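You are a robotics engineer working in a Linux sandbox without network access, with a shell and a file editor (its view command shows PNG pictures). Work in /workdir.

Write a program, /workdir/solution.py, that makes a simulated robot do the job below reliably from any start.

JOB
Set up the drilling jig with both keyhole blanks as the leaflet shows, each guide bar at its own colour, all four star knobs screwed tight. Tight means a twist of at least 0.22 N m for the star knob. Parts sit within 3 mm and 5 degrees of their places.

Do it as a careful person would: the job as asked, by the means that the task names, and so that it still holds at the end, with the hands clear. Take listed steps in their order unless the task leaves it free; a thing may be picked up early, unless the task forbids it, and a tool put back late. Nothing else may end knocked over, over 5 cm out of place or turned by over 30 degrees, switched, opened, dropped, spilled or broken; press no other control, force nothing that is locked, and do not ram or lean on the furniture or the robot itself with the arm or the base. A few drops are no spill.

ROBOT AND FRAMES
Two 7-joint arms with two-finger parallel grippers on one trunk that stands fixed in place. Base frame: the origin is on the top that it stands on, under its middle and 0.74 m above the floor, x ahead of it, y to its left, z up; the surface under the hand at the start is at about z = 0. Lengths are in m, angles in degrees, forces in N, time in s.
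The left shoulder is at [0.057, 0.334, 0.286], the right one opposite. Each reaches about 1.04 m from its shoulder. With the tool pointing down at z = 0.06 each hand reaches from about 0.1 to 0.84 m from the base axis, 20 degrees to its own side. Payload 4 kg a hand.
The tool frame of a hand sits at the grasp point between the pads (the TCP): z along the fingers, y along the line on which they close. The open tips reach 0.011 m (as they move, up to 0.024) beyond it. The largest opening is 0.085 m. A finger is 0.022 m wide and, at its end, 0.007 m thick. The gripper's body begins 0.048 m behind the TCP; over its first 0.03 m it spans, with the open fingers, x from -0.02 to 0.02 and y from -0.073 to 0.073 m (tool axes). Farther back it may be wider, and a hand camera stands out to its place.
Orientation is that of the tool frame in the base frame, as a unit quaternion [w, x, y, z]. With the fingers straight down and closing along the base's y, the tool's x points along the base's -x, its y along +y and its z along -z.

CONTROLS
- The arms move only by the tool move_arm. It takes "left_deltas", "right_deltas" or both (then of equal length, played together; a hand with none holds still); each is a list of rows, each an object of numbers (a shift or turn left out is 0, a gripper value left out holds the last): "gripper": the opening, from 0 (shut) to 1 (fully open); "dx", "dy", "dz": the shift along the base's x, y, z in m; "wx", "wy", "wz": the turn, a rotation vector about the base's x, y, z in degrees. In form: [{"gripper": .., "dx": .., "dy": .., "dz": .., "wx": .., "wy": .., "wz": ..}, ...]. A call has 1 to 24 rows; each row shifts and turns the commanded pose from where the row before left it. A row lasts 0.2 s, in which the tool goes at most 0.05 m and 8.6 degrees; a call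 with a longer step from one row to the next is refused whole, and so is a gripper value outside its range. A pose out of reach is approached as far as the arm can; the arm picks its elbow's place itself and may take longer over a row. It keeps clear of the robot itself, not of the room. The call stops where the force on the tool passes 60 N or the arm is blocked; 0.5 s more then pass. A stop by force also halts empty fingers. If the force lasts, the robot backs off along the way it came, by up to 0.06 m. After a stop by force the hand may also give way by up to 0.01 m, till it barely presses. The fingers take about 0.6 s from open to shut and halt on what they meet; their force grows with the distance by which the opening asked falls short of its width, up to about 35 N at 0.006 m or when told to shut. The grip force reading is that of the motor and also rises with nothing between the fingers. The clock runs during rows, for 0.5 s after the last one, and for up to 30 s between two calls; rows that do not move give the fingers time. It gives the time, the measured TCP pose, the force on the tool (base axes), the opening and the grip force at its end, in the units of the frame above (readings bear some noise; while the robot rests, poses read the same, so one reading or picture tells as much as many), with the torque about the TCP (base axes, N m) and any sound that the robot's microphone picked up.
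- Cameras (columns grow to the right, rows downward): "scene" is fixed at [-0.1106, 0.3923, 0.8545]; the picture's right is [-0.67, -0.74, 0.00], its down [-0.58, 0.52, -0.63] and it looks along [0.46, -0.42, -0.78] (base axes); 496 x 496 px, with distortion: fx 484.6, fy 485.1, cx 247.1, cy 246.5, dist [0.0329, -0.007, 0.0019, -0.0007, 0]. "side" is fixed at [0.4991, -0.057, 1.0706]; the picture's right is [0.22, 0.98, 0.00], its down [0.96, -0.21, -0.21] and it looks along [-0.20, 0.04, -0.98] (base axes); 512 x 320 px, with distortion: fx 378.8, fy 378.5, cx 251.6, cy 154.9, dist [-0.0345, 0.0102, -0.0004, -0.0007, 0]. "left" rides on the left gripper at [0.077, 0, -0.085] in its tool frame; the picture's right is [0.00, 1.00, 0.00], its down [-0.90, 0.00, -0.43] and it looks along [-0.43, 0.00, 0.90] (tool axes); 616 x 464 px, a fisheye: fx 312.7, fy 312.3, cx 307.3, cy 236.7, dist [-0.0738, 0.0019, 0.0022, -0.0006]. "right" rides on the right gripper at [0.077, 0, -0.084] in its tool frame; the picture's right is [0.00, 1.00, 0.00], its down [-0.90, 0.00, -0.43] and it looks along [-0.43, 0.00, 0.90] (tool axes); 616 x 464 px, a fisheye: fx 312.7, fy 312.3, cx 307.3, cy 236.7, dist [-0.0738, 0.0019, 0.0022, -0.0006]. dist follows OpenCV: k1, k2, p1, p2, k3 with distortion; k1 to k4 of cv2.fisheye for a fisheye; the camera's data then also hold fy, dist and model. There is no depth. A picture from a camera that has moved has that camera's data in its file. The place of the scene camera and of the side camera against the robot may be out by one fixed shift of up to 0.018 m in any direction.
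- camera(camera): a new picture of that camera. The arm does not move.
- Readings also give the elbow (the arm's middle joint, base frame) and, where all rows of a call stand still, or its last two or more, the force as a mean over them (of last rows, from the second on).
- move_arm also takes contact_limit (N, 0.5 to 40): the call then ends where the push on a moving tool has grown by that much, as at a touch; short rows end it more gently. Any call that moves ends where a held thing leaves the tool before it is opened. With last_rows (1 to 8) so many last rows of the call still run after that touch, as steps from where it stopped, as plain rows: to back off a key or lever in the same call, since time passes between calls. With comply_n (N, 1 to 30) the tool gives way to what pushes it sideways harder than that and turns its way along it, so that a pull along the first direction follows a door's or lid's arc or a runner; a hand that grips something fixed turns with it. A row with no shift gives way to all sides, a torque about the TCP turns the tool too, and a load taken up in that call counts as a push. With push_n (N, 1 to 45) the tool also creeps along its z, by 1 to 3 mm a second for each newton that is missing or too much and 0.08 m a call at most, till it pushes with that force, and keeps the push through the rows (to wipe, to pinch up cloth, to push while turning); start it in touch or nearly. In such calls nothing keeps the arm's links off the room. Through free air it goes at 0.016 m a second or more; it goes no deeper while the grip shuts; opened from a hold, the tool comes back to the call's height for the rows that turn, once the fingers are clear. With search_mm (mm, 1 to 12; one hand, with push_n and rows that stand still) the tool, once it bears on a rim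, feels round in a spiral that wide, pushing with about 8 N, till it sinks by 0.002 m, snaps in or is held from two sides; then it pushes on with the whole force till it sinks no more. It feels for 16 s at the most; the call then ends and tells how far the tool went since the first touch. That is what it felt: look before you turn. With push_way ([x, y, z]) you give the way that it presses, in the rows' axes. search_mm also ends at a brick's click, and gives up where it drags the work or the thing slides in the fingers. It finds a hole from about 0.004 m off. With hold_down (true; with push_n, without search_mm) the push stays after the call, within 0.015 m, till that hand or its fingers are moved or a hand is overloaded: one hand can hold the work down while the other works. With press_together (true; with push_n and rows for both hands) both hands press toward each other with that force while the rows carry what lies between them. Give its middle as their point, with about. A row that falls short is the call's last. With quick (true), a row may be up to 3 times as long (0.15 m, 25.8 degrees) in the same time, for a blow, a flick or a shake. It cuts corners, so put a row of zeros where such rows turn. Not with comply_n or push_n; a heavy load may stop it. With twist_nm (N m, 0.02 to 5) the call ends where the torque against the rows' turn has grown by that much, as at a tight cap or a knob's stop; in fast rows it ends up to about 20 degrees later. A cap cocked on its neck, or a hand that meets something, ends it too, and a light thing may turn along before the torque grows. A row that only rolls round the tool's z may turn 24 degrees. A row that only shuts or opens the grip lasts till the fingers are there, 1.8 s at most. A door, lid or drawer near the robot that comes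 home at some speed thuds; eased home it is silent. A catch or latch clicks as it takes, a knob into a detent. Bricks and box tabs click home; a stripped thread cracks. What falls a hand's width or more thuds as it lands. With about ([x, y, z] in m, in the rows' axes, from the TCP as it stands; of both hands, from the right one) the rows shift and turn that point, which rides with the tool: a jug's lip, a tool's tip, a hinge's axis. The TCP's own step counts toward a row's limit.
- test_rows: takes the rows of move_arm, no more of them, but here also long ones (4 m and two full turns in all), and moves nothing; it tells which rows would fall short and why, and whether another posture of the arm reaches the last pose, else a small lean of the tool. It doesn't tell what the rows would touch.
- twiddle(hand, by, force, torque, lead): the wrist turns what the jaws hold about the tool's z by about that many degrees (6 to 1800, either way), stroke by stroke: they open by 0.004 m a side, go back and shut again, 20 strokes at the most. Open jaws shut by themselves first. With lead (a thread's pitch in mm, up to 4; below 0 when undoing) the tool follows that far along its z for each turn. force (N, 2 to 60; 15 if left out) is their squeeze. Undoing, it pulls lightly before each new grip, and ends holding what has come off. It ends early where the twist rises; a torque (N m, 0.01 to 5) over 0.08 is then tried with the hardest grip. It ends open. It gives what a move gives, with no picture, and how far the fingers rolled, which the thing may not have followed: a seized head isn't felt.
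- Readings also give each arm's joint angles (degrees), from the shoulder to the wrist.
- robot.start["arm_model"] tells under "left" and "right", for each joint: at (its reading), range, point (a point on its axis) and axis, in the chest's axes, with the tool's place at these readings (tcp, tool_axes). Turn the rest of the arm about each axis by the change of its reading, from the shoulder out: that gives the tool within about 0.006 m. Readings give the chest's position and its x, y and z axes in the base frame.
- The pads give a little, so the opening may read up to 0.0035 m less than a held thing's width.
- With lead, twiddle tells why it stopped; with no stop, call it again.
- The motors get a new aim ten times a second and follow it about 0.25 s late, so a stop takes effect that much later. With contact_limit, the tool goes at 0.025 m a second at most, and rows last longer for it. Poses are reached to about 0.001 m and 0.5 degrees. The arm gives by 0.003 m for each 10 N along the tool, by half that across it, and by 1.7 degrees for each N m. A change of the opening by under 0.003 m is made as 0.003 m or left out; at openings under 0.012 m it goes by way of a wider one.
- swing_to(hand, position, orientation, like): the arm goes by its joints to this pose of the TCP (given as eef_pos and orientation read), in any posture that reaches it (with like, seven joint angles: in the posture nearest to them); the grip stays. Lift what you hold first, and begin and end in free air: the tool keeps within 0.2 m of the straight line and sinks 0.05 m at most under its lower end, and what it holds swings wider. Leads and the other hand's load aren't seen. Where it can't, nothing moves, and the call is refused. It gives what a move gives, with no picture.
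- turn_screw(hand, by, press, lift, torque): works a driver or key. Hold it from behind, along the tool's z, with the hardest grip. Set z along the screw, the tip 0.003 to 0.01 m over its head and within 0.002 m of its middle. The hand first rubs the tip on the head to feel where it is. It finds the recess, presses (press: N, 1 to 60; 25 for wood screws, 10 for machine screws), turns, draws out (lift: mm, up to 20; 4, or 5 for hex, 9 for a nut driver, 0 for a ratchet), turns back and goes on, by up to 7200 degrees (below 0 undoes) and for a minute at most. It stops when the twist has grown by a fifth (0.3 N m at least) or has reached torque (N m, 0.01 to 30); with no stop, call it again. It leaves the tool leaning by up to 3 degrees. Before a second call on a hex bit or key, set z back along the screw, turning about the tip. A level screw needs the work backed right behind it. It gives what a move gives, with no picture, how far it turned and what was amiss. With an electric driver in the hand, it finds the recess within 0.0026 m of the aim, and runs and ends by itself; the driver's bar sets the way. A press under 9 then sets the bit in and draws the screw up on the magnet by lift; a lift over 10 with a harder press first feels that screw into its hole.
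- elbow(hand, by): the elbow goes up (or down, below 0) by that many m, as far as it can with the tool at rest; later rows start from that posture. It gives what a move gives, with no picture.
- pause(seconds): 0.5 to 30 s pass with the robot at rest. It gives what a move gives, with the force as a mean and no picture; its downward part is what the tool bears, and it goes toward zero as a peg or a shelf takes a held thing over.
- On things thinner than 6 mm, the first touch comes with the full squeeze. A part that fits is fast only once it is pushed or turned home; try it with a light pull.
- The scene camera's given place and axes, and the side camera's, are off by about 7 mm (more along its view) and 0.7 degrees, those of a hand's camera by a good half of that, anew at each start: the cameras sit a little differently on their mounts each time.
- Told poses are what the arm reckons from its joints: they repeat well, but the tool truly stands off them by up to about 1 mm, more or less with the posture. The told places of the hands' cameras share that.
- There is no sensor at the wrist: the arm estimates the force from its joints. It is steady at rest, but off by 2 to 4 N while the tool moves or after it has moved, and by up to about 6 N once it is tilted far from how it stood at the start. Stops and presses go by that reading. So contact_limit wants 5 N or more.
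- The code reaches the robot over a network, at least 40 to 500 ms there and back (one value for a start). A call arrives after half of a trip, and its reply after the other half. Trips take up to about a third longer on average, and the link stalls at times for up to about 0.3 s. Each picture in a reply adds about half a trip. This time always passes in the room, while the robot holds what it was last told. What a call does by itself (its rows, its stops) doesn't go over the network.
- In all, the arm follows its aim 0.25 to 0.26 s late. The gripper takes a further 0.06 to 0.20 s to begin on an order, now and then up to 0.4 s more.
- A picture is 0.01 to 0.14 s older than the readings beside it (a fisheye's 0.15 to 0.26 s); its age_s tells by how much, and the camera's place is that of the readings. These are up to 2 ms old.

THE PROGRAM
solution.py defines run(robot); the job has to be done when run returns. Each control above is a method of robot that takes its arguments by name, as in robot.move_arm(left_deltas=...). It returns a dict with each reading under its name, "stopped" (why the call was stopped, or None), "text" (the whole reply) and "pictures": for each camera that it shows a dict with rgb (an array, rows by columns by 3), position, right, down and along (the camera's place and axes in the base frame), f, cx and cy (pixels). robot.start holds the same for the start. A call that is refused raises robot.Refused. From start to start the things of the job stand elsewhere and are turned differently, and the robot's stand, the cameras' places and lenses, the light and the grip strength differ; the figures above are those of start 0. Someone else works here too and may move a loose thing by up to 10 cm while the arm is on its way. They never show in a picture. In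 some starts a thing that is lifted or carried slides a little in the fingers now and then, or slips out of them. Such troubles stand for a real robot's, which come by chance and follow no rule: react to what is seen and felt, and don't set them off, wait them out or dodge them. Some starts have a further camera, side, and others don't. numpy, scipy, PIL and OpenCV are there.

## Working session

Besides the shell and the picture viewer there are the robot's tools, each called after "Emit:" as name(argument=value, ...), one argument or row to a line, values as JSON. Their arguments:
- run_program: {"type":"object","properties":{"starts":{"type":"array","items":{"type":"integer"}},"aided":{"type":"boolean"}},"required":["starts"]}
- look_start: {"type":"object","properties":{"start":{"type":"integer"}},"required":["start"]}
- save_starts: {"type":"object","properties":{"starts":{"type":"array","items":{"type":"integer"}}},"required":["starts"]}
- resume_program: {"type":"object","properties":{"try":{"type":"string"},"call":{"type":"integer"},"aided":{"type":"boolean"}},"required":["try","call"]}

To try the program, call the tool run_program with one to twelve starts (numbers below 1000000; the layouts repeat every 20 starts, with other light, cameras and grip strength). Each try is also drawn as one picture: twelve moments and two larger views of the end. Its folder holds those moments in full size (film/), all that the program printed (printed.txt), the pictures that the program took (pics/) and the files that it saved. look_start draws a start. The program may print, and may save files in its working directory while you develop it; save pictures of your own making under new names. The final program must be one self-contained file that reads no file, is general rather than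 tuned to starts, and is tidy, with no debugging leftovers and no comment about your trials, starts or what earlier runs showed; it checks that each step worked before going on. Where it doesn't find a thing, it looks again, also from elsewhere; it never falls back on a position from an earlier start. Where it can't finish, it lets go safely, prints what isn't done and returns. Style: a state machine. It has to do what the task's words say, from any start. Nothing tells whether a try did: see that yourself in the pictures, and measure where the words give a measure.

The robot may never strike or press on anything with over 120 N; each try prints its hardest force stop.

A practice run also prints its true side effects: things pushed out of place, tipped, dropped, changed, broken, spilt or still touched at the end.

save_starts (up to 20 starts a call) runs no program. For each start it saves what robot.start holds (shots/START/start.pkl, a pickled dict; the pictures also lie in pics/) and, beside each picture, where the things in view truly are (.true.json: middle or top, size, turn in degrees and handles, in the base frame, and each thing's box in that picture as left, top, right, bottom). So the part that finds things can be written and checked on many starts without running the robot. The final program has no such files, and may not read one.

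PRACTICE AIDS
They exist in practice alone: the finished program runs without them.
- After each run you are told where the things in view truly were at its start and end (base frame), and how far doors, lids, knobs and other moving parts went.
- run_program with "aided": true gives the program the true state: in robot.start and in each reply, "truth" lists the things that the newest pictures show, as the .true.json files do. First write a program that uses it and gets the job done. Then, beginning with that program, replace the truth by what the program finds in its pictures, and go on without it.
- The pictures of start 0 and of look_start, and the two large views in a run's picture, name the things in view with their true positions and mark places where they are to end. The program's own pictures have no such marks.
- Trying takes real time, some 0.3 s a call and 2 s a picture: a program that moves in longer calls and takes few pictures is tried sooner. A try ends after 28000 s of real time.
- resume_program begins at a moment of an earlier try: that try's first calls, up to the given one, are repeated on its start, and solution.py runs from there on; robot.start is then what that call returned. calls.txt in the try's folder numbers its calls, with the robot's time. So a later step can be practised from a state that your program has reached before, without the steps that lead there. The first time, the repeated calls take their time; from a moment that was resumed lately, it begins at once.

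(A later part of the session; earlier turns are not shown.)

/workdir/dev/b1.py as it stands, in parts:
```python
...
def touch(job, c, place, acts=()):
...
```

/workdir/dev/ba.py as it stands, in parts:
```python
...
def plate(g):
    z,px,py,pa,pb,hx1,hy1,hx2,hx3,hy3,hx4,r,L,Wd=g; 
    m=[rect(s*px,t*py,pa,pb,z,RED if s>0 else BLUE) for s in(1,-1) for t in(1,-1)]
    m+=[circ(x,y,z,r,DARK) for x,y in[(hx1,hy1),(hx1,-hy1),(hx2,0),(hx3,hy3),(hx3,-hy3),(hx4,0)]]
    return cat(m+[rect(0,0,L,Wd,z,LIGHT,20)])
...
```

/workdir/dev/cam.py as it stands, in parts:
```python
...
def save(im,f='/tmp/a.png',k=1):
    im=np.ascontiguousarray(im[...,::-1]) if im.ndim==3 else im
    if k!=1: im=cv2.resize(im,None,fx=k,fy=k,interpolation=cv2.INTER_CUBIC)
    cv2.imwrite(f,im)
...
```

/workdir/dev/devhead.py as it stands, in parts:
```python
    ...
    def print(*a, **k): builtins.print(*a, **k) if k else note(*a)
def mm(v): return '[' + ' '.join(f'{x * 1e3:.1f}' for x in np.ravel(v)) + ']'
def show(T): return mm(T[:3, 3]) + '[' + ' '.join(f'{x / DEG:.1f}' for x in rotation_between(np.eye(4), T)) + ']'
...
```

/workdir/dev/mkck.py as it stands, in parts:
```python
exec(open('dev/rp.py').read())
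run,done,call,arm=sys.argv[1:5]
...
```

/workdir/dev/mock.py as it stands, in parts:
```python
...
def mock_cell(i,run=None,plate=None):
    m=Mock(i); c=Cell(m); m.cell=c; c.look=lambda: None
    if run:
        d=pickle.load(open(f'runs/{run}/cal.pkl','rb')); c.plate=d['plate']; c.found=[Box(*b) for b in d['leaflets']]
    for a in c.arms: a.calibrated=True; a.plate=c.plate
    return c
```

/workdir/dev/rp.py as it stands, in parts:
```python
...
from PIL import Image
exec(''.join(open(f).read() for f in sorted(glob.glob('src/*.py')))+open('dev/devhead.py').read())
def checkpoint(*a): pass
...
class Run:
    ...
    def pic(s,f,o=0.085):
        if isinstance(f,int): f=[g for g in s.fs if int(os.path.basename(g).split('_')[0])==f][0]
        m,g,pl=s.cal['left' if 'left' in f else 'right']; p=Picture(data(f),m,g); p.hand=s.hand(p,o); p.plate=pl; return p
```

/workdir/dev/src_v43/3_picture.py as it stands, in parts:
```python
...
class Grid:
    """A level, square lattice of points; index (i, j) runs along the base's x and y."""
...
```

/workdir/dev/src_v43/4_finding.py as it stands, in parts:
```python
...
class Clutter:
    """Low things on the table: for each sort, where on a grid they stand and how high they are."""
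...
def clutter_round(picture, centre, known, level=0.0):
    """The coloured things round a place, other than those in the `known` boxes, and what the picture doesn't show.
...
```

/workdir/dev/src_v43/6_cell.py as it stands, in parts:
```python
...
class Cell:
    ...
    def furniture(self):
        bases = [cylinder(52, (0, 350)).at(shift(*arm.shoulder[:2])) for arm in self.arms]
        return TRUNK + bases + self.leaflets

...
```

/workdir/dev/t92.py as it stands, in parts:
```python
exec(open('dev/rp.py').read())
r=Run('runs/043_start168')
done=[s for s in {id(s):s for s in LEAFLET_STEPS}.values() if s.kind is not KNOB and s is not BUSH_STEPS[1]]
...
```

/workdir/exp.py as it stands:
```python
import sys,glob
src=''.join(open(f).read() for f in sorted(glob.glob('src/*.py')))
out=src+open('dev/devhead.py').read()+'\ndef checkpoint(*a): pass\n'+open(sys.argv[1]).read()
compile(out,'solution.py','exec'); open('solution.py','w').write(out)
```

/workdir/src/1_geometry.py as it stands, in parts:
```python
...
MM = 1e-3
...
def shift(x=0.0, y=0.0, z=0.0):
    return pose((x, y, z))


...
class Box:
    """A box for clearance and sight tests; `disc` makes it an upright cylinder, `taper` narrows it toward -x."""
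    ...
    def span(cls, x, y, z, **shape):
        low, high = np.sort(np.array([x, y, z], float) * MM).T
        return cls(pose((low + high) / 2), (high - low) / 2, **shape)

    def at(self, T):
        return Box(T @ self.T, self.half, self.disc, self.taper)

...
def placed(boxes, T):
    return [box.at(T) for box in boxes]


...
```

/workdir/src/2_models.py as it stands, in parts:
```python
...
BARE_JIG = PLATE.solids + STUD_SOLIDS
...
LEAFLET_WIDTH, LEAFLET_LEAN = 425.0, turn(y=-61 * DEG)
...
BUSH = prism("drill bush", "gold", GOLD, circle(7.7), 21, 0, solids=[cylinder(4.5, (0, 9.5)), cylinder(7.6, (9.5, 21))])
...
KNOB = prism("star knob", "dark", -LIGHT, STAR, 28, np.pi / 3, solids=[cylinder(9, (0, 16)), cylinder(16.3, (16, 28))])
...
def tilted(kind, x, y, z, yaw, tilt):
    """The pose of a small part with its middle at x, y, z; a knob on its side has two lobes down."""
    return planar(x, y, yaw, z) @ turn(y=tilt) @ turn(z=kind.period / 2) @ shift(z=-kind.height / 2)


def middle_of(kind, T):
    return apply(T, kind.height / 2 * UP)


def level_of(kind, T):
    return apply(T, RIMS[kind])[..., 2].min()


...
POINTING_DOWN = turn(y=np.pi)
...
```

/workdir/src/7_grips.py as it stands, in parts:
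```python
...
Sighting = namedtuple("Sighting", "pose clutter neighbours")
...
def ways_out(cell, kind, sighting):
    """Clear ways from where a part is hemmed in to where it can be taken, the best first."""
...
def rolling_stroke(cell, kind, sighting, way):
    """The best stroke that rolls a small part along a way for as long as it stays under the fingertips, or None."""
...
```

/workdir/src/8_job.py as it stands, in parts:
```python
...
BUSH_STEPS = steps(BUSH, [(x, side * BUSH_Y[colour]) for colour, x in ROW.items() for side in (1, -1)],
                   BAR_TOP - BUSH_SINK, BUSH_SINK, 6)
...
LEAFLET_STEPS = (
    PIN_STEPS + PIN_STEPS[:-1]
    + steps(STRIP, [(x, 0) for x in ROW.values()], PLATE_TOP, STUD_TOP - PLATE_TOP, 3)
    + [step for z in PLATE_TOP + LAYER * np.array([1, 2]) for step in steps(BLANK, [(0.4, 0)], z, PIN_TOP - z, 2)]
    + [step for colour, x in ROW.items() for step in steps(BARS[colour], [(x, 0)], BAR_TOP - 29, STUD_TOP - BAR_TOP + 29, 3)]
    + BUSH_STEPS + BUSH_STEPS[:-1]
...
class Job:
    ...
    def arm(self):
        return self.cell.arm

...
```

```bash
cd /workdir && cat src/4_finding.py; ls runs | tail -20; cat runs/045*/notes.txt | tail -60
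```

```text
# ---------------------------------------------------------------- finding things

def spot_plate(picture, grid):
    """Scores and rough poses of the plate, from its red and blue patches."""
    *shares, seen = grid.lay(picture, PLATE_TOP * MM, *ROW)
    layers = [(signed(share, seen), [patch for c, patch in PATCHES if c == colour], [rectangle(45, 130, x)])
              for share, (colour, x) in zip(shares, ROW.items())]
    return grid.peaks(*grid.match(layers, np.arange(0, 360, 5) * DEG), 0.35, 0.1)[:1]


def measure_plate(picture, near):
    """The plate's pose in a hand camera's picture, with no trust in the camera's mount."""
    for _, rough in spot_plate(picture, Grid(near[:2, 3], 0.22, 2 * MM)):
        fit = picture.fit(PLATE.edges, rough, [10 * MM] * 3 + [0.015, 0.015, 0.1], (14, 8, 4, 2, 2), placed(STUD_SOLIDS, rough))
        if fit.score > 0.55 and fit.count > 100:
            return fit.pose
    return None


def solve_mount(views):
    """The camera's true place on its mount, and the plate's pose, from pictures of the plate around the wrist's axis."""
    marks = [picture.find_edges(PLATE.edges, T, 2, placed(STUD_SOLIDS, T)) for picture, T in views]
    first = views[0][1]
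    start = planar(*first[:2, 3], heading(first))
    spread = np.array([3 * MM] * 3 + [0.005] * 3 + [1, 1, 0.5 * MM, 0.0015, 0.0015, 1])

    def errors(step, softness):
        result = []
        for (picture, _), mark in zip(views, marks):
            picture.T = nudged(picture.told, step[:6])
            result.append(picture.misfit(mark, nudged(start, step[6:])))
        result = np.concatenate(result)
        return np.r_[np.sign(result) * np.sqrt(np.log1p((result / softness) ** 2)) * softness, step / spread]

    step = np.zeros(12)
    for softness in (10, 2, 0.5):
        step = optimize.least_squares(errors, step, x_scale=MM, args=(softness,)).x
    return nudged(np.eye(4), step[:6]), nudged(start, step[6:]), np.median(np.abs(errors(step, 10)[:-12]))


def mosaic(pictures, points, colour, blockers=()):
    """How much of a colour the pictures show at each point, the steepest views counting most; 0 where none shows it."""
    total = weights = 1e-9
    for picture in pictures:
        weight = picture.shows(points, blockers) * unit(picture.eye - points)[..., 2] ** 8
        total = total + weight * picture.sample(picture.classes()[colour], picture.project(points))
        weights = weights + weight
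    return (total - 1e-9) / weights


def find_leaflets(pictures, plate, blockers):
    """Boxes for the sheets that lean along the wall, from the white margins on which they stand."""
    xs, ys = np.arange(170, 290, 2.0), np.arange(-1000, 1000, 3.0)
    points = apply(plate, np.stack(np.meshgrid(xs, ys, [0], indexing="ij"), axis=-1)[:, :, 0] * MM)
    paper, mat = (mosaic(pictures, points, colour, blockers) > 0.5 for colour in ("paper", "mat"))
    rows = ndimage.binary_opening(paper, np.ones((2, 4))).argmax(axis=0)
    feet = np.flatnonzero((rows > 6) & mat[rows - 6, np.arange(len(ys))])
    boxes = []
    for foot in np.split(feet, np.flatnonzero(np.diff(ys[feet]) > 150) + 1):
        if len(foot) > 25:
            slope, x = stats.siegelslopes(xs[rows[foot]], ys[foot])
            ends = ys[foot[np.abs(xs[rows[foot]] - x - slope * ys[foot]) < 10][[0, -1]]]
            unseen = max(0.0, LEAFLET_WIDTH - np.ptp(ends))     # an end that points away from the plate may be out of sight
            ends += [-1, 1] * (4 + unseen * (ends * [-1, 1] > 0))
            boxes.append(leaflet(plate @ planar((x - 3) * MM, 0, -slope), ends))
    return boxes


def spot(kind, picture, grid, screens, least, aloft):
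    """Scores and rough poses of the things of a kind, best first; `aloft` ones may lie on top of other things."""
    outline, z, period = SMALL_MARKS.get(kind, (kind.outline, kind.height, kind.period))
    levels, hits = [RACK_TOP * MM * (kind is BLANK)], []
    if aloft and kind in RIMS:
        z = z + np.minimum(grid.heights(screens), HIGHEST_REST)
    elif aloft:
        levels = np.arange(0, HIGHEST_REST, RACK_TOP * MM)
    for level in levels:
        share, seen = grid.lay(picture, level + z, kind.colour, blockers=screens)
        layers = [(signed(share, seen), [outline], [widened(outline, 7)])]
        peaks = grid.peaks(*grid.match(layers, np.arange(0, period or DEG, 4 * DEG)), least,
                           max(0.012, 0.9 * np.ptp(outline, axis=0).min() * MM))
        hits += [(score, shift(z=level) @ T) for score, T in peaks]
    return sorted(hits, key=lambda hit: -hit[0])


def likeness(kind, pictures, T, shifts=np.zeros((1, 3))):
    return np.mean([picture.likeness(kind, T, shifts) for picture in pictures], axis=0)


def settle(kind, pictures, T):
    """Move a small part from T until it fits the pictures best; its height and tilt change only where several ask for it."""
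    shifts = Grid((0, 0), 5 * MM, 0.6 * MM).points(0.0).reshape(-1, 3)
    T = shift(*shifts[likeness(kind, pictures, T, shifts).argmax()]) @ T
    middle, hinge = shift(*middle_of(kind, T)), np.cross(UP, T[:3, 2])

    def moved(step):
        x, y, spin, z, tip = step * MM / [1, 1, kind.height / 2, 1, kind.height / 2]
        return shift(x, y, z) @ middle @ turn(z=spin) @ turn(*tip * hinge) @ inverse(middle) @ T

    def gain(step):
        return likeness(kind, pictures, moved(step))[0] - np.minimum(0.025 * np.abs(step[3:]), 0.08).sum()

    axes, best = np.eye(5)[:5 if len(pictures) > 1 else 3], np.zeros(5)
    score = gain(best)
    for size in (1.5, 0.7, 0.3):
        for _ in range(6):
            before = score
            for move in np.vstack([axes, -axes]) * size:
                if (better := gain(best + move)) > score:
                    best, score = best + move, better
            if score == before:
                break
    return Fit(moved(best), float(score), len(pictures))


def distinct(kind, pictures, fit):
    """A fit's score, less what a long straight edge would give as well: a lying pin has to have ends."""
    if kind is not PIN or attitude(fit.pose) != LYING:
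        return fit.score
    beyond = likeness(kind, pictures, fit.pose, np.outer([-0.5, 0.5], kind.height * fit.pose[:3, 2])).max()
    return min(fit.score, 2.5 * (fit.score - beyond))


def locate(kind, pictures, place, ground):
    """The pose near a place in which a small part fits the pictures best; it rests on the table, the ground boxes or wood."""
    grid, guesses = Grid(place, 0.014, 1.2 * MM), []
    floor, shifts = grid.heights(ground).ravel(), (grid.points(0.0) - np.r_[place[:2], 0]).reshape(-1, 3)
    for level, tilt in itertools.product(np.unique(np.r_[floor[floor < HIGHEST_REST], WOOD_TOPS]), TILTS[kind]):
        doubts = np.where(floor > level + 2 * MM, 1, 0.07 * (floor < level - 2 * MM) + 0.04 * (tilt == LEANING))
        period = 2 * np.pi if tilt % 180 else kind.period or DEG
        poses = [planar(*place[:2], yaw, level) @ resting(kind, tilt) for yaw in np.arange(0, period, 5 * MM / kind.height)]
        if doubts.min() < 1:
            scores = np.array([likeness(kind, pictures, T, shifts) - doubts for T in poses])
            i, j = np.unravel_index(scores.argmax(), scores.shape)
            guesses.append((scores[i, j], doubts[j], shift(*shifts[j]) @ poses[i]))
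            if len(pictures) == 1 and scores[i, j] > 0.8:       # one picture can tell no more than that
                break
    fits = [(settle(kind, pictures, T), doubt) for _, doubt, T in sorted(guesses, key=lambda guess: -guess[0])[:4]]
    return max((fit._replace(score=distinct(kind, pictures, fit) - doubt) for fit, doubt in fits),
               key=lambda fit: (fit.score > least_fit(kind, fit.pose), fit.score), default=Fit(pose(place), 0.0, 0))


def measure(kind, picture, T, within, blockers=()):
    """The exact pose of a large thing that rests at most about `within` from T."""
    reach = round(np.clip(within * picture.focal[0] / np.linalg.norm(T[:3, 3] - picture.eye), 4, 9))
    return picture.fit(kind.edges, T, [within, within, 0.6 * MM, 0.002, 0.002, 0.1], (reach, 4, 2, 2), blockers)


def measure_askew(kind, picture, T, blockers):
    """The same for one whose height and tilt aren't known; so much freedom counts against the fit."""
    spread = [6 * MM, 6 * MM, 8 * MM, 0.1, 0.1 if kind is BLANK else 0.01, 0.1]
    fit = picture.fit(kind.edges, T, spread, (12, 9, 6, 4, 2, 2), blockers)
    return fit._replace(score=fit.score - 0.06)


def hole_offset(picture, T, radius, blockers):
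    """How far the mouth of a hole lies from T; nothing if too little of it shows."""
    fit = picture.fit(hole_edges([(0, 0)], radius, 0), T, [1.5 * MM] * 2 + [1e-5] * 4, (5, 3, 2), blockers)
    note(f"   hole {mm((fit.pose - T)[:3, 3])} {fit.score:.2f} {fit.count}")  # DEV
    return (fit.pose - T)[:3, 3] * (fit.score > 0.6)


def find_pins(picture, block):
    """The pins that stand in the block: their tops are not wooden."""
    poses = [block @ shift(x * MM, y * MM, PIN_FOOT * MM) for x, y in PIN_SEATS]
    return [T for T in poses if shows_pin(picture, T)]


def shows_pin(picture, T):
    top = apply(T, np.c_[circle(1.5 * MM, corners=8), np.full(8, PIN.height)])
    return picture.shows(top).all() and picture.share("wood", top) < 0.5


def least_fit(kind, T):
    """The score that a find must reach; on top of other things, much looks a little like a small part."""
    return max(LEAST_FIT[kind], 0.68 * (level_of(kind, T) > 2 * MM)) if kind in RIMS else 0.6


def examine(kind, picture, place, screens, within, aloft=False):
    """The exact poses of the loose things of a kind that a close picture shows round a place, the likeliest first."""
    here = pose(place)
    grid = Grid(place, within + 0.02, MM) if kind in RIMS else Grid(place, within + 0.07, 2 * MM)
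    hits = [T for _, T in spot(kind, picture, grid, screens, LEAST_PATCH.get(kind, 0.5), aloft)[:8]]
    if kind in RIMS:    # a pin on end shows no bright bar, and much else does: there the place and the best match come first
        hits = [here] + hits if kind is PIN else sorted(hits, key=lambda T: apart(T, here))
        fits = (locate(kind, [picture], T[:3, 3], screens) for T in hits)
    else:
        hits += [T @ turn(z=np.pi) for T in hits]
        fits = [measure(kind, picture, T, 6 * MM, screens) for T in hits]
        fits += [measure_askew(kind, picture, T, screens) for T in hits if aloft]
        fits = sorted((fit for fit in fits if fit.count > 0.25 * len(kind.edges.points)
                       and clearance(apply(fit.pose, [(kind.height - 4.5 * MM) * UP]), screens) > 0),
                      key=lambda fit: apart(fit.pose, here) - 0.3 * fit.score)
    for fit in fits:
        if (kind is not KNOB or within > 0.1) and fit.score > 0.55 and (kind in RIMS or fit is fits[0]): note(f"   {kind.name} {show(fit.pose)} {fit.score:.2f} {fit.count}")  # DEV
        if fit.score > least_fit(kind, fit.pose):
            yield fit.pose


class Clutter:
    """Low things on the table: for each sort, where on a grid they stand and how high they are."""

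    def __init__(self, grid, sorts):
        self.grid = grid
        self.sorts = [((ndimage.distance_transform_edt(~np.pad(taken, 1, constant_values=True)) - 0.5) * grid.pitch, top)
                      for taken, top in sorts]

    def distances(self, points):
        """The least distance from the points to each sort of thing."""
        index = ((points[:, :2] - self.grid.corner) / self.grid.pitch + 1).T
        return [np.hypot(np.maximum(ndimage.map_coordinates(gaps, index, order=1, mode="nearest"), 0),
                         np.maximum(points[:, 2] - top, 0)).min() for gaps, top in self.sorts]


# Colour class: two heights between which such things have upright sides, and their top.
CLUTTER_HEIGHTS = {"wood": (1, 10, 19), "red": (20, 29, 29), "blue": (20, 29, 29), "gold": (8, 15, 21)}


def clutter_round(picture, centre, known, level=0.0):
    """The coloured things round a place, other than those in the `known` boxes, and what the picture doesn't show.

    A `level` above the table is that of the wood on which something lies there.
    """
    grid, known = Grid(centre, 0.2, 1.25 * MM), [box.grown(MM) for box in known]
    sorts = [(~picture.shows(grid.points(0.01)), LOW_THINGS)]
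    for colour, (low, high, top) in CLUTTER_HEIGHTS.items():
        laid = [grid.lay(picture, z * MM, colour, blockers=known) for z in (low, high)]
        taken = np.all([(share > 0.5) & seen for share, seen in laid], axis=0)
        sorts.append((ndimage.binary_opening(taken, np.ones((3, 3))), level if colour == "wood" and level > 5 * MM else top * MM))
    return Clutter(grid, sorts)


def not_bare(picture, known):
    """All that a picture doesn't show to be bare mat."""
    grid = Grid(picture.eye, 0.3, 2.5 * MM)
    mat, seen = grid.lay(picture, 0.0, "mat", blockers=known)
    return Clutter(grid, [(ndimage.binary_opening(mat < 0.5, np.ones((2, 2))) | ~seen, LOW_THINGS)])
039_start156
039_start158
039_start159
040_start147
041_start147
042_start147
043_start160
043_start162
043_start163
043_start166
043_start167
043_start168
043_start169
043_start170
043_start171
043_start174
043_start175
043_start177
044_start168
045_start168
no drill bush is known of; looking over the table again
   drill bush [360.7 435.2 57.0][0.0 0.0 11.5] 0.98 1
   drill bush [266.3 425.9 78.0][-25.6 178.2 0.0] 0.72 1
   drill bush [255.8 342.3 64.6][-31.6 85.9 31.6] 0.62 1
   drill bush [265.8 347.3 78.0][-6.9 179.9 0.0] 0.58 1
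   drill bush [352.9 434.4 57.0][0.0 0.0 -6.5] 0.65 1
   drill bush [266.1 351.4 78.0][3.4 180.0 -0.0] 1.10 1
   drill bush [302.9 336.4 26.6][125.6 3.7 -125.6] 0.88 1
   studied 3 [292.2 335.8 26.9] tilt 90 level 19.3 0.85
PASS_OVER: no hand can take the drill bush from where it is
   recover call 760 at [399.7 350.5 100.6][-6.2 10.9 58.4] open 85.3
   drill bush [303.2 336.2 25.6][126.1 2.5 -126.1] 0.89 1
   drill bush [267.6 420.4 57.0][0.0 0.0 6.5] 0.69 1
   drill bush [404.3 -120.6 21.0][-6.0 179.9 0.0] 0.66 1
   drill bush [404.4 -185.0 21.0][-12.8 179.5 0.0] 0.69 1
   drill bush [405.0 -251.1 21.0][12.8 179.5 -0.0] 0.68 1
   drill bush [404.1 -185.5 21.0][6.0 179.9 -0.0] 0.67 1
   drill bush [404.1 -120.9 21.0][-12.8 179.5 0.0] 0.74 1
   drill bush [404.7 -250.3 21.0][-6.9 179.9 0.0] 0.67 1
   drill bush [302.8 336.1 25.6][126.4 1.9 -126.4] 0.91 1
   drill bush [266.4 426.8 78.0][-2.6 180.0 0.0] 0.67 1
   drill bush [349.1 421.6 64.6][-41.3 83.0 41.3] 0.59 1
no drill bush is known of; looking over the table again
   drill bush [302.9 336.2 25.6][126.4 1.9 -126.4] 0.92 1
   studied 3 [292.2 335.6 26.6] tilt 90 level 19.0 0.87
PASS_OVER: no hand can take the drill bush from where it is
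   recover call 832 at [388.9 356.3 101.7][-7.2 10.4 71.6] open 85.3
   drill bush [267.0 358.1 57.0][0.0 0.0 7.6] 0.66 1
   drill bush [353.0 434.6 57.0][0.0 0.0 -4.4] 0.62 1
   drill bush [360.2 435.0 57.0][0.0 0.0 -3.8] 0.99 1
   drill bush [266.1 425.7 78.0][-5.1 179.9 0.0] 0.71 1
   drill bush [273.6 357.3 57.0][0.0 0.0 28.4] 0.58 1
   drill bush [266.0 351.6 78.0][-6.0 179.9 0.0] 1.09 1
   drill bush [303.0 336.0 25.6][126.4 1.9 -126.4] 0.87 1
   drill bush [267.0 419.8 57.0][0.0 0.0 8.2] 0.70 1
   drill bush [359.8 435.3 78.0][-25.6 178.2 0.0] 0.61 1
   drill bush [404.0 -185.8 21.0][9.4 179.8 -0.0] 0.65 1
   drill bush [403.7 -120.9 21.0][-6.0 179.9 0.0] 0.71 1
   drill bush [404.4 -250.8 21.0][-29.0 177.6 0.0] 0.70 1
   drill bush [303.0 336.0 25.6][126.4 1.9 -126.4] 0.92 1
   drill bush [266.5 426.9 78.0][6.9 179.9 -0.0] 0.67 1
no drill bush is known of; looking over the table again
   drill bush [303.0 336.2 25.6][126.4 1.9 -126.4] 0.92 1
   studied 3 [292.2 335.8 26.6] tilt 90 level 19.0 0.86
PASS_OVER: no hand can take the drill bush from where it is
   recover call 912 at [395.1 353.1 100.6][-6.8 10.8 64.1] open 85.3
   drill bush [360.3 434.7 78.0][0.0 180.0 0.0] 0.94 1
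   drill bush [255.7 343.1 64.6][-29.0 86.6 29.0] 0.60 1
   drill bush [404.4 -120.5 21.0][-19.7 178.9 0.0] 0.64 1
   drill bush [404.7 -185.1 21.0][-2.6 180.0 0.0] 0.70 1
   drill bush [404.8 -251.0 21.0][-25.6 178.2 0.0] 0.65 1
   drill bush [353.1 434.9 57.0][0.0 0.0 -8.2] 0.66 1
   drill bush [404.2 -185.6 21.0][-12.8 179.5 0.0] 0.66 1
   drill bush [404.0 -120.7 21.0][-4.3 179.9 0.0] 0.72 1
   drill bush [404.6 -250.3 21.0][-12.8 179.5 0.0] 0.71 1
   drill bush [302.8 336.2 25.6][126.4 1.9 -126.4] 0.89 1
   drill bush [269.1 419.9 57.0][0.0 0.0 8.2] 0.68 1
   drill bush [359.7 435.5 78.0][-3.4 180.0 0.0] 0.60 1
no drill bush is known of; looking over the table again
Not done: drill bush
```

```bash
cd /workdir && sed -n 288,342p src/8_job.py; cat > dev/t94.py <<'EOF'
import sys;sys.path.insert(0,'dev')
from dry import *
import dry
exec(open('dev/rp.py').read().replace("exec(''.join(open(f).read() for f in sorted(glob.glob('src/*.py')))+open('dev/devhead.py').read())",""))
r=Run('runs/043_start168')
i=8
c=mock_cell(i); plate=r.pic(668).plate; c.plate=plate; c.arm=c.arms[0]
for a in c.arms: a.plate=plate
c.leaflets=[Box.span((0,335),e,(-150,0)).at(plate@shift(x)@LEAFLET_LEAN) for x,e in ((0.226,(-250,220)),(0.212,(-934,-500)))]
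done=[s for s in {id(s):s for s in LEAFLET_STEPS}.values() if s.kind is not KNOB and s is not BUSH_STEPS[1]]
c.jig=BARE_JIG+[b for s in done for b in placed(s.kind.solids,s.seat)]
scr=c.furniture()+placed(c.jig,plate)
T=tilted(BUSH,0.2922,335.7*MM,0.0266,np.pi,np.pi/2)
print(show(plate), show(T))
for n in (663,668):
    p=r.pic(n); middle=middle_of(BUSH,T)
    cl=clutter_round(p,middle,scr+placed(BUSH.solids,T),level_of(BUSH,T))
    g=Grid(T[:3,3],0.2,0.005)
    img=np.hstack([ (gaps<0)[1:-1,1:-1][100:220,100:220]*255 for gaps,_ in cl.sorts]).astype(np.uint8)
    Image.fromarray(img).resize((img.shape[1]*2,img.shape[0]*2),0).save(f'/tmp/cl{n}.png')
    for name,k in (('real',cl),('none',Clutter(g,[(np.zeros(g.xy.shape[:2],bool),0.03)]))):
        s=Sighting(T,k,[])
        w=ways_out(c,BUSH,s)
        print(n,name,[mm(x) for x in w])
        for x in w[:2]:
            k=rolling_stroke(c,BUSH,s,x); print('  ',k and (k.arm.name,show(k.touch@POINTING_DOWN),mm(k.way)))
EOF
python3 dev/t94.py
```

```text
                floor = not_bare(self.cell.view(place, 0.38), self.screens())
                self.plan_made = relay_plan(self.cell, kind, self.sighting, seat, floor)
                if self.plan_made:
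                    self.setbacks += 1
                    return State.PICK
        can_wait = kind in RIMS and self.undone().count(kind) > 1 + self.setbacks // 2
        return State.PASS_OVER if can_wait or self.in_block or kind is BLANK else State.DRAG

    def drag(self):
        """Put the shut fingertips on a part that is hemmed in, and draw it away from its neighbours."""
        kind, cell = self.step.kind, self.cell
        middle, stroke = middle_of(kind, self.sighting.pose), freeing_stroke(cell, kind, self.sighting)
        if stroke is None:
            return State.PASS_OVER
        arm, touch, way = stroke
        cell.travel(arm, HOVER @ touch, opening=0.0)
        arm.lower(touch[2, 3] - 4 * MM, 6)
        note(f"   on it {mm((arm.T - touch)[:3, 3])} F {arm.force}")  # DEV
        if abs((arm.T - touch)[2, 3]) > 2.5 * MM:
            raise Setback(f"the {kind.name} isn't where it was")
        arm.move(shift(*way) @ arm.aim, (1 if kind in RIMS else 3) * MM, push_n=5 if kind in RIMS else 7, push_way=[0, 0, -1])
        note(f"   dragged {mm(way)} {mm((arm.T - touch)[:3, 3])} F {arm.force}")  # DEV
        arm.rise(0.05)
        self.strike_off(kind, pose(middle))
        self.expect(middle + way)
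        self.setbacks += 1
        return State.FIND

    def pass_over(self):
        """Try another part of the same kind first, if there is one."""
        kind = self.step.kind
        leads = self.leads_to(kind)
        leads[:] = leads[1:] + leads[:1]
        self.dismissed += [middle_of(kind, self.sighting.pose)] * (len(leads) > 1)
        raise Setback(f"no hand can take the {kind.name} from where it is")

    # ------------------------------------------------------------ moving one part

    def pick(self):
        """Measure the part again from just above, go down round it, shut the fingers and lift it."""
        (kind, _, entry, _), cell, (_, arm, grip, T, _) = self.step, self.cell, self.plan_made
        p = self.plan_made; note(f"   plan {arm.name} cost {p.cost:.1f} grip {show(grip.tool @ POINTING_DOWN)}" + f" relay to {show(p.goal)}" * self.relaying)  # DEV
        cell.failed_grips.append(T @ grip.tool)
        cell.travel(arm, HOVER @ T @ grip.tool, opening=grip.width + 2 * grip.gap)
        picture = cell.look()
        if self.in_block:
            fit = measure(PIN_BLOCK, picture, self.block, 3 * MM, cell.pins + placed(PIN.solids, T))
            fit = fit._replace(pose=fit.pose @ inverse(self.block) @ T)
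        elif kind in RIMS:
            fit = settle(kind, [picture], T)
        else:
            fit = measure(kind, picture, T, 4 * MM, self.screens())
        note(f"   again {show(inverse(T) @ fit.pose)} {fit.score:.2f} {fit.count}")  # DEV
        spin = rotation_between(T, fit.pose)[2] * bool(kind.period or attitude(T) == LYING)
        lying_pin = kind is PIN and attitude(T) == LYING        # its ends are hard to make out
[313.4 389.3 0.0][0.0 0.0 0.2] [302.7 335.7 26.6][-127.3 0.0 127.3]
663 real ['[35.5 -35.3 0.0]', '[21.3 -21.2 0.0]']
   None
   None
663 none ['[35.5 -35.3 0.0]', '[0.1 -50.0 0.0]', '[21.3 -21.2 0.0]', '[0.1 -30.0 0.0]']
   None
   ('right', '[295.0 330.2 57.9][-0.0 -0.0 -89.8]', '[0.0 -7.0 0.0]')
668 real ['[21.3 -21.2 0.0]']
   None
668 none ['[35.5 -35.3 0.0]', '[0.1 -50.0 0.0]', '[21.3 -21.2 0.0]', '[0.1 -30.0 0.0]']
   None
   ('right', '[295.0 330.2 57.9][-0.0 -0.0 -89.8]', '[0.0 -7.0 0.0]')
```

```bash
cd /workdir && python3 -c "
from PIL import Image
import glob
a=[Image.open(f'/tmp/cl{n}.png').convert('RGB') for n in (663,668)]
p=[Image.open(glob.glob(f'runs/043_start168/pics/{n}_*.png')[0]).convert('RGB') for n in (663,668)]
o=Image.new('RGB',(1232,480+464)); o.paste(a[0],(0,0)); o.paste(a[1],(0,240)); o.paste(p[0],(0,480)); o.paste(p[1],(616,480)); o.save('/tmp/o.png')"
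```

```text
(no output)
```

View /tmp/o.png

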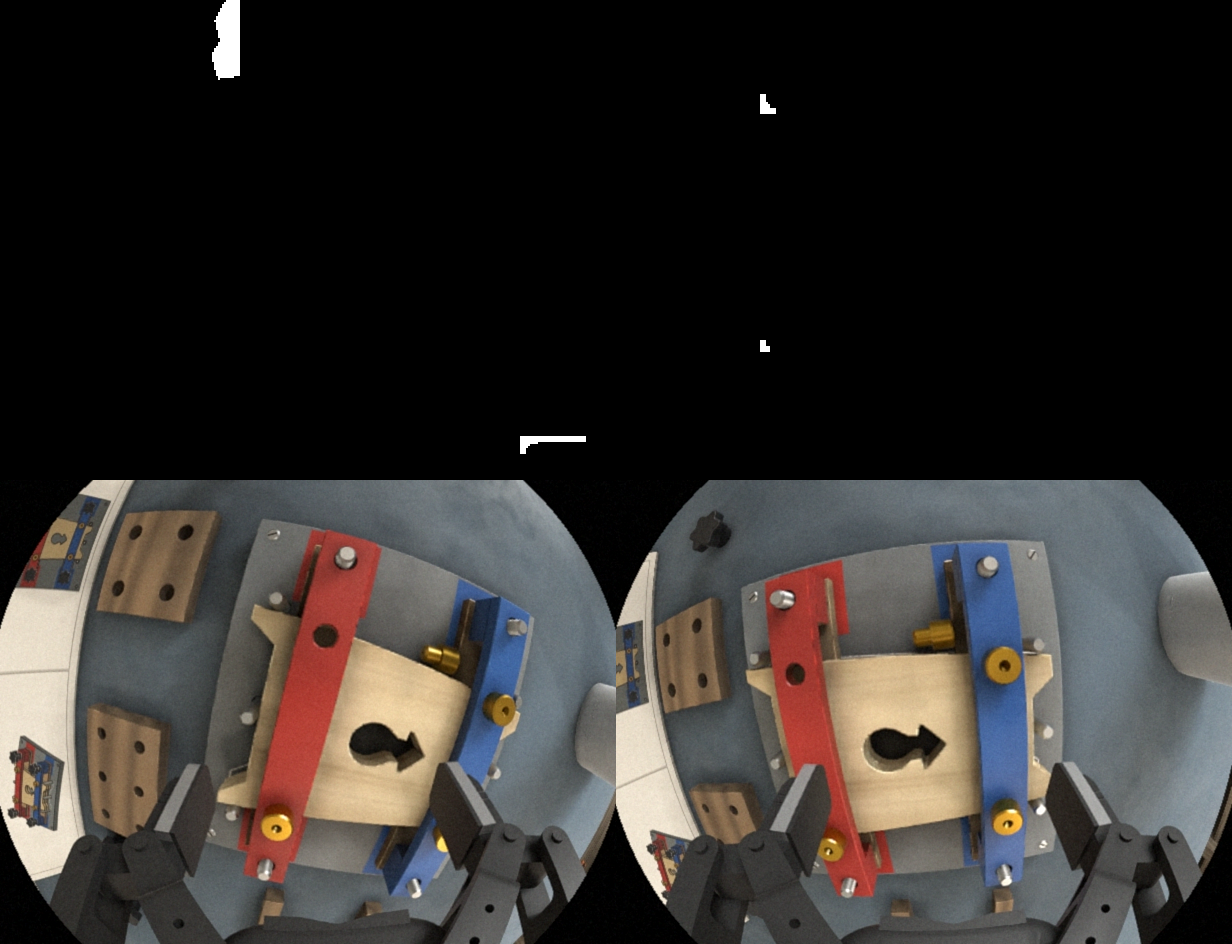

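```bash
cd /workdir && grep -n "PLATE_TOP" src/2_models.py | head; grep -n "def lay" -A14 src/3_picture.py; grep -n "def hides" -A22 src/1_geometry.py; grep -n "def heights" -A10 src/3_picture.py
```

```text
68:PLATE_TOP = 18.0
76:PLATE = prism("plate", "grey", LIGHT, rectangle(97.8, 109.9, x=1.0), PLATE_TOP, 2 * np.pi,
77:              hole_edges(PIN_HOLES, PIN_BORE, PLATE_TOP),
78:              *(outline_edges(patch, PLATE_TOP, RED if colour == "red" else BLUE) for colour, patch in PATCHES))
79:STUD_SOLIDS = [cylinder(4, (PLATE_TOP, STUD_TOP), x, y) for x, y in STUDS]
202:    def lay(self, picture, z, *colours, blockers=()):
203-        """The picture's colour classes as they fall on the plane at height z, then where it shows that plane."""
204-        points = self.points(z)
205-        pixels = picture.project(points)
206-        return [picture.sample(picture.classes()[colour], pixels) for colour in colours] + [picture.shows(points, blockers)]
207-
208-    def stencil(self, outlines, yaw, half):
209-        """A kernel that is 1 inside the turned outlines."""
210-        count = int(half * MM / self.pitch) + 1
211-        kernel = np.zeros((2 * count + 1,) * 2, np.uint8)
212-        for outline in outlines:
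213-            corners = outline @ turn(z=yaw)[:2, :2].T * MM / self.pitch + count
214-            cv2.fillPoly(kernel, [np.round(corners[:, ::-1] * 16).astype(np.int32)], 1, shift=4)
215-        return kernel.astype(np.float32)
216-
115:    def hides(self, eye, points, margin=1 * MM):
116-        """Which of the points this box covers as seen from `eye`."""
117-        start = self.local(eye)
118-        way = self.local(points) - start + 1e-12
119-        a, b = (-self.half - margin - start) / way, (self.half + margin - start) / way
120-        enter, leave = np.minimum(a, b).max(axis=-1), np.maximum(a, b).min(axis=-1)
121-        return (enter < leave) & (enter < 1) & (leave > 0)
122-
123-    def rims(self):
124-        """Points round both ends of a cylinder."""
125-        angle = np.arange(48) * np.pi / 12
126-        return apply(self.T, np.c_[np.cos(angle), np.sin(angle), np.repeat([-1, 1], 24)] * self.half)
127-
128-    def skin(self, pitch):
129-        """Points all over the surface, about `pitch` apart."""
130-        x, y, z = (np.linspace(-1, 1, int(np.ceil(2 * h / pitch)) + 1) for h in self.half)
131-        grid = np.array(list(itertools.product(x, y, z)))
132-        grid = grid[np.abs(grid).max(axis=1) == 1]
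133-        if self.disc:
134-            grid[:, :2] = unit(grid[:, :2]) * np.abs(grid[:, :2]).max(axis=1, keepdims=True)
135-        return apply(self.T, grid * self.half)
136-
137-
197:    def heights(self, boxes):
198-        """How high the upright boxes reach over each point."""
199-        tops = [(box.T[2, 3] + box.half[2]) * (box.distance(self.points(box.T[2, 3]).reshape(-1, 3)) < 0) for box in boxes]
200-        return np.max(tops, axis=0).reshape(self.xy.shape[:2])
201-
202-    def lay(self, picture, z, *colours, blockers=()):
203-        """The picture's colour classes as they fall on the plane at height z, then where it shows that plane."""
204-        points = self.points(z)
205-        pixels = picture.project(points)
206-        return [picture.sample(picture.classes()[colour], pixels) for colour in colours] + [picture.shows(points, blockers)]
207-
```

```bash
cd /workdir && python3 - <<'EOF'
import sys; sys.path.insert(0,'dev'); from sub import sub
sub('4','"red": (20, 29, 29), "blue": (20, 29, 29)','"red": (19, 29, 29), "blue": (19, 29, 29)')
EOF
python3 dev/t94.py && python3 exp.py dev/e8.py
```

```text
[313.4 389.3 0.0][0.0 0.0 0.2] [302.7 335.7 26.6][-127.3 0.0 127.3]
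663 real ['[35.5 -35.3 0.0]', '[0.1 -50.0 0.0]', '[21.3 -21.2 0.0]', '[0.1 -30.0 0.0]']
   None
   ('right', '[295.0 330.2 57.9][-0.0 -0.0 -89.8]', '[0.0 -7.0 0.0]')
663 none ['[35.5 -35.3 0.0]', '[0.1 -50.0 0.0]', '[21.3 -21.2 0.0]', '[0.1 -30.0 0.0]']
   None
   ('right', '[295.0 330.2 57.9][-0.0 -0.0 -89.8]', '[0.0 -7.0 0.0]')
668 real ['[35.5 -35.3 0.0]', '[0.1 -50.0 0.0]', '[21.3 -21.2 0.0]', '[0.1 -30.0 0.0]']
   None
   ('right', '[295.0 330.2 57.9][-0.0 -0.0 -89.8]', '[0.0 -7.0 0.0]')
668 none ['[35.5 -35.3 0.0]', '[0.1 -50.0 0.0]', '[21.3 -21.2 0.0]', '[0.1 -30.0 0.0]']
   None
   ('right', '[295.0 330.2 57.9][-0.0 -0.0 -89.8]', '[0.0 -7.0 0.0]')
```

Emit:
resume_program(
  try="043_start168",
  call=592,
)

```text
start 168: the program ran to its end; ended at 2136 s after 400 calls; force stops 0; side effects: none; picture: runs/046_start168/film.png
truly, at the start (base frame, m): locating pin middle [0.462, 0.511, 0.028], turned -90.0 degrees; locating pin middle [0.462, 0.475, 0.028], turned -90.0 degrees; locating pin middle [0.462, 0.439, 0.028], turned -90.0 degrees; locating pin middle [0.498, 0.511, 0.028], turned -90.0 degrees; locating pin middle [0.498, 0.475, 0.028], turned -90.0 degrees; locating pin middle [0.498, 0.439, 0.028], turned -90.0 degrees; backing strip middle [0.086, 0.162, 0.005], turned 66.0 degrees; keyhole blank middle [0.3, 0.583, 0.023], turned -90.0 degrees; blue guide bar middle [0.337, 0.135, 0.014], turned -93.0 degrees; drill bush middle [0.159, 0.32, 0.011], turned 3.0 degrees; drill bush middle [0.179, 0.275, 0.011], turned 31.0 degrees; backing strip middle [0.272, 0.162, 0.005], turned -87.0 degrees; keyhole blank middle [0.3, 0.707, 0.023], turned 90.0 degrees; red guide bar middle [0.386, 0.163, 0.014], turned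 -93.0 degrees; drill bush middle [0.572, 0.061, 0.011], turned 174.0 degrees; drill bush middle [0.423, 0.372, 0.011], turned -22.0 degrees
truly, at the end (base frame, m): locating pin middle [0.244, 0.345, 0.028], turned -105.0 degrees; locating pin middle [0.386, 0.333, 0.028], turned -105.0 degrees; locating pin middle [0.386, 0.447, 0.028], turned -75.0 degrees; locating pin middle [0.386, 0.39, 0.028], turned -105.0 degrees; locating pin middle [0.244, 0.435, 0.028], turned 60.0 degrees; locating pin middle [0.242, 0.39, 0.028], turned -105.0 degrees; backing strip middle [0.267, 0.39, 0.023], turned 90.0 degrees; keyhole blank middle [0.315, 0.39, 0.033], turned -90.0 degrees; blue guide bar middle [0.266, 0.39, 0.043], turned -90.0 degrees; drill bush middle [0.293, 0.336, 0.026], turned -87.0 degrees; drill bush middle [0.361, 0.436, 0.058], turned 14.0 degrees; backing strip middle [0.362, 0.389, 0.023], turned -90.0 degrees; keyhole blank middle [0.316, 0.39, 0.042], turned -90.0 degrees; red guide bar middle [0.361, 0.39, 0.043], turned -90.0 degrees; drill bush middle [0.267, 0.352, 0.058], turned -158.0 degrees; drill bush middle [0.267, 0.427, 0.059], turned -165.0 degrees
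```

```bash
cd /workdir; grep -v "^   drill bush" runs/046_start168/notes.txt | tail -40; cat runs/046_start168/printed.txt | tail
```

```text
== 16 drill bush call 633
   felt 0.2
== 16 drill bush call 637
   felt -3.5
MISSING: the drill bush isn't in its place
   recover call 641 at [360.3 344.3 114.1][-0.1 -0.0 114.3] open 0.0
   studied 3 [292.2 335.7 26.6] tilt 90 level 19.0 0.88
PASS_OVER: no hand can take the drill bush from where it is
   recover call 661 at [392.9 354.1 100.9][-7.0 10.6 65.7] open 85.3
no drill bush is known of; looking over the table again
   studied 3 [292.1 335.8 26.6] tilt 90 level 19.0 0.85
PASS_OVER: no hand can take the drill bush from where it is
   recover call 760 at [400.6 350.9 101.6][-6.2 11.0 58.6] open 85.3
no drill bush is known of; looking over the table again
   studied 3 [292.0 335.8 26.6] tilt 90 level 19.0 0.90
PASS_OVER: no hand can take the drill bush from where it is
   recover call 832 at [388.3 355.5 100.7][-7.5 10.3 71.8] open 85.3
no drill bush is known of; looking over the table again
   studied 3 [292.0 335.7 26.6] tilt 90 level 19.0 0.86
PASS_OVER: no hand can take the drill bush from where it is
   recover call 912 at [394.6 353.0 100.9][-6.5 10.7 64.0] open 85.3
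no drill bush is known of; looking over the table again
Not done: drill bush
```

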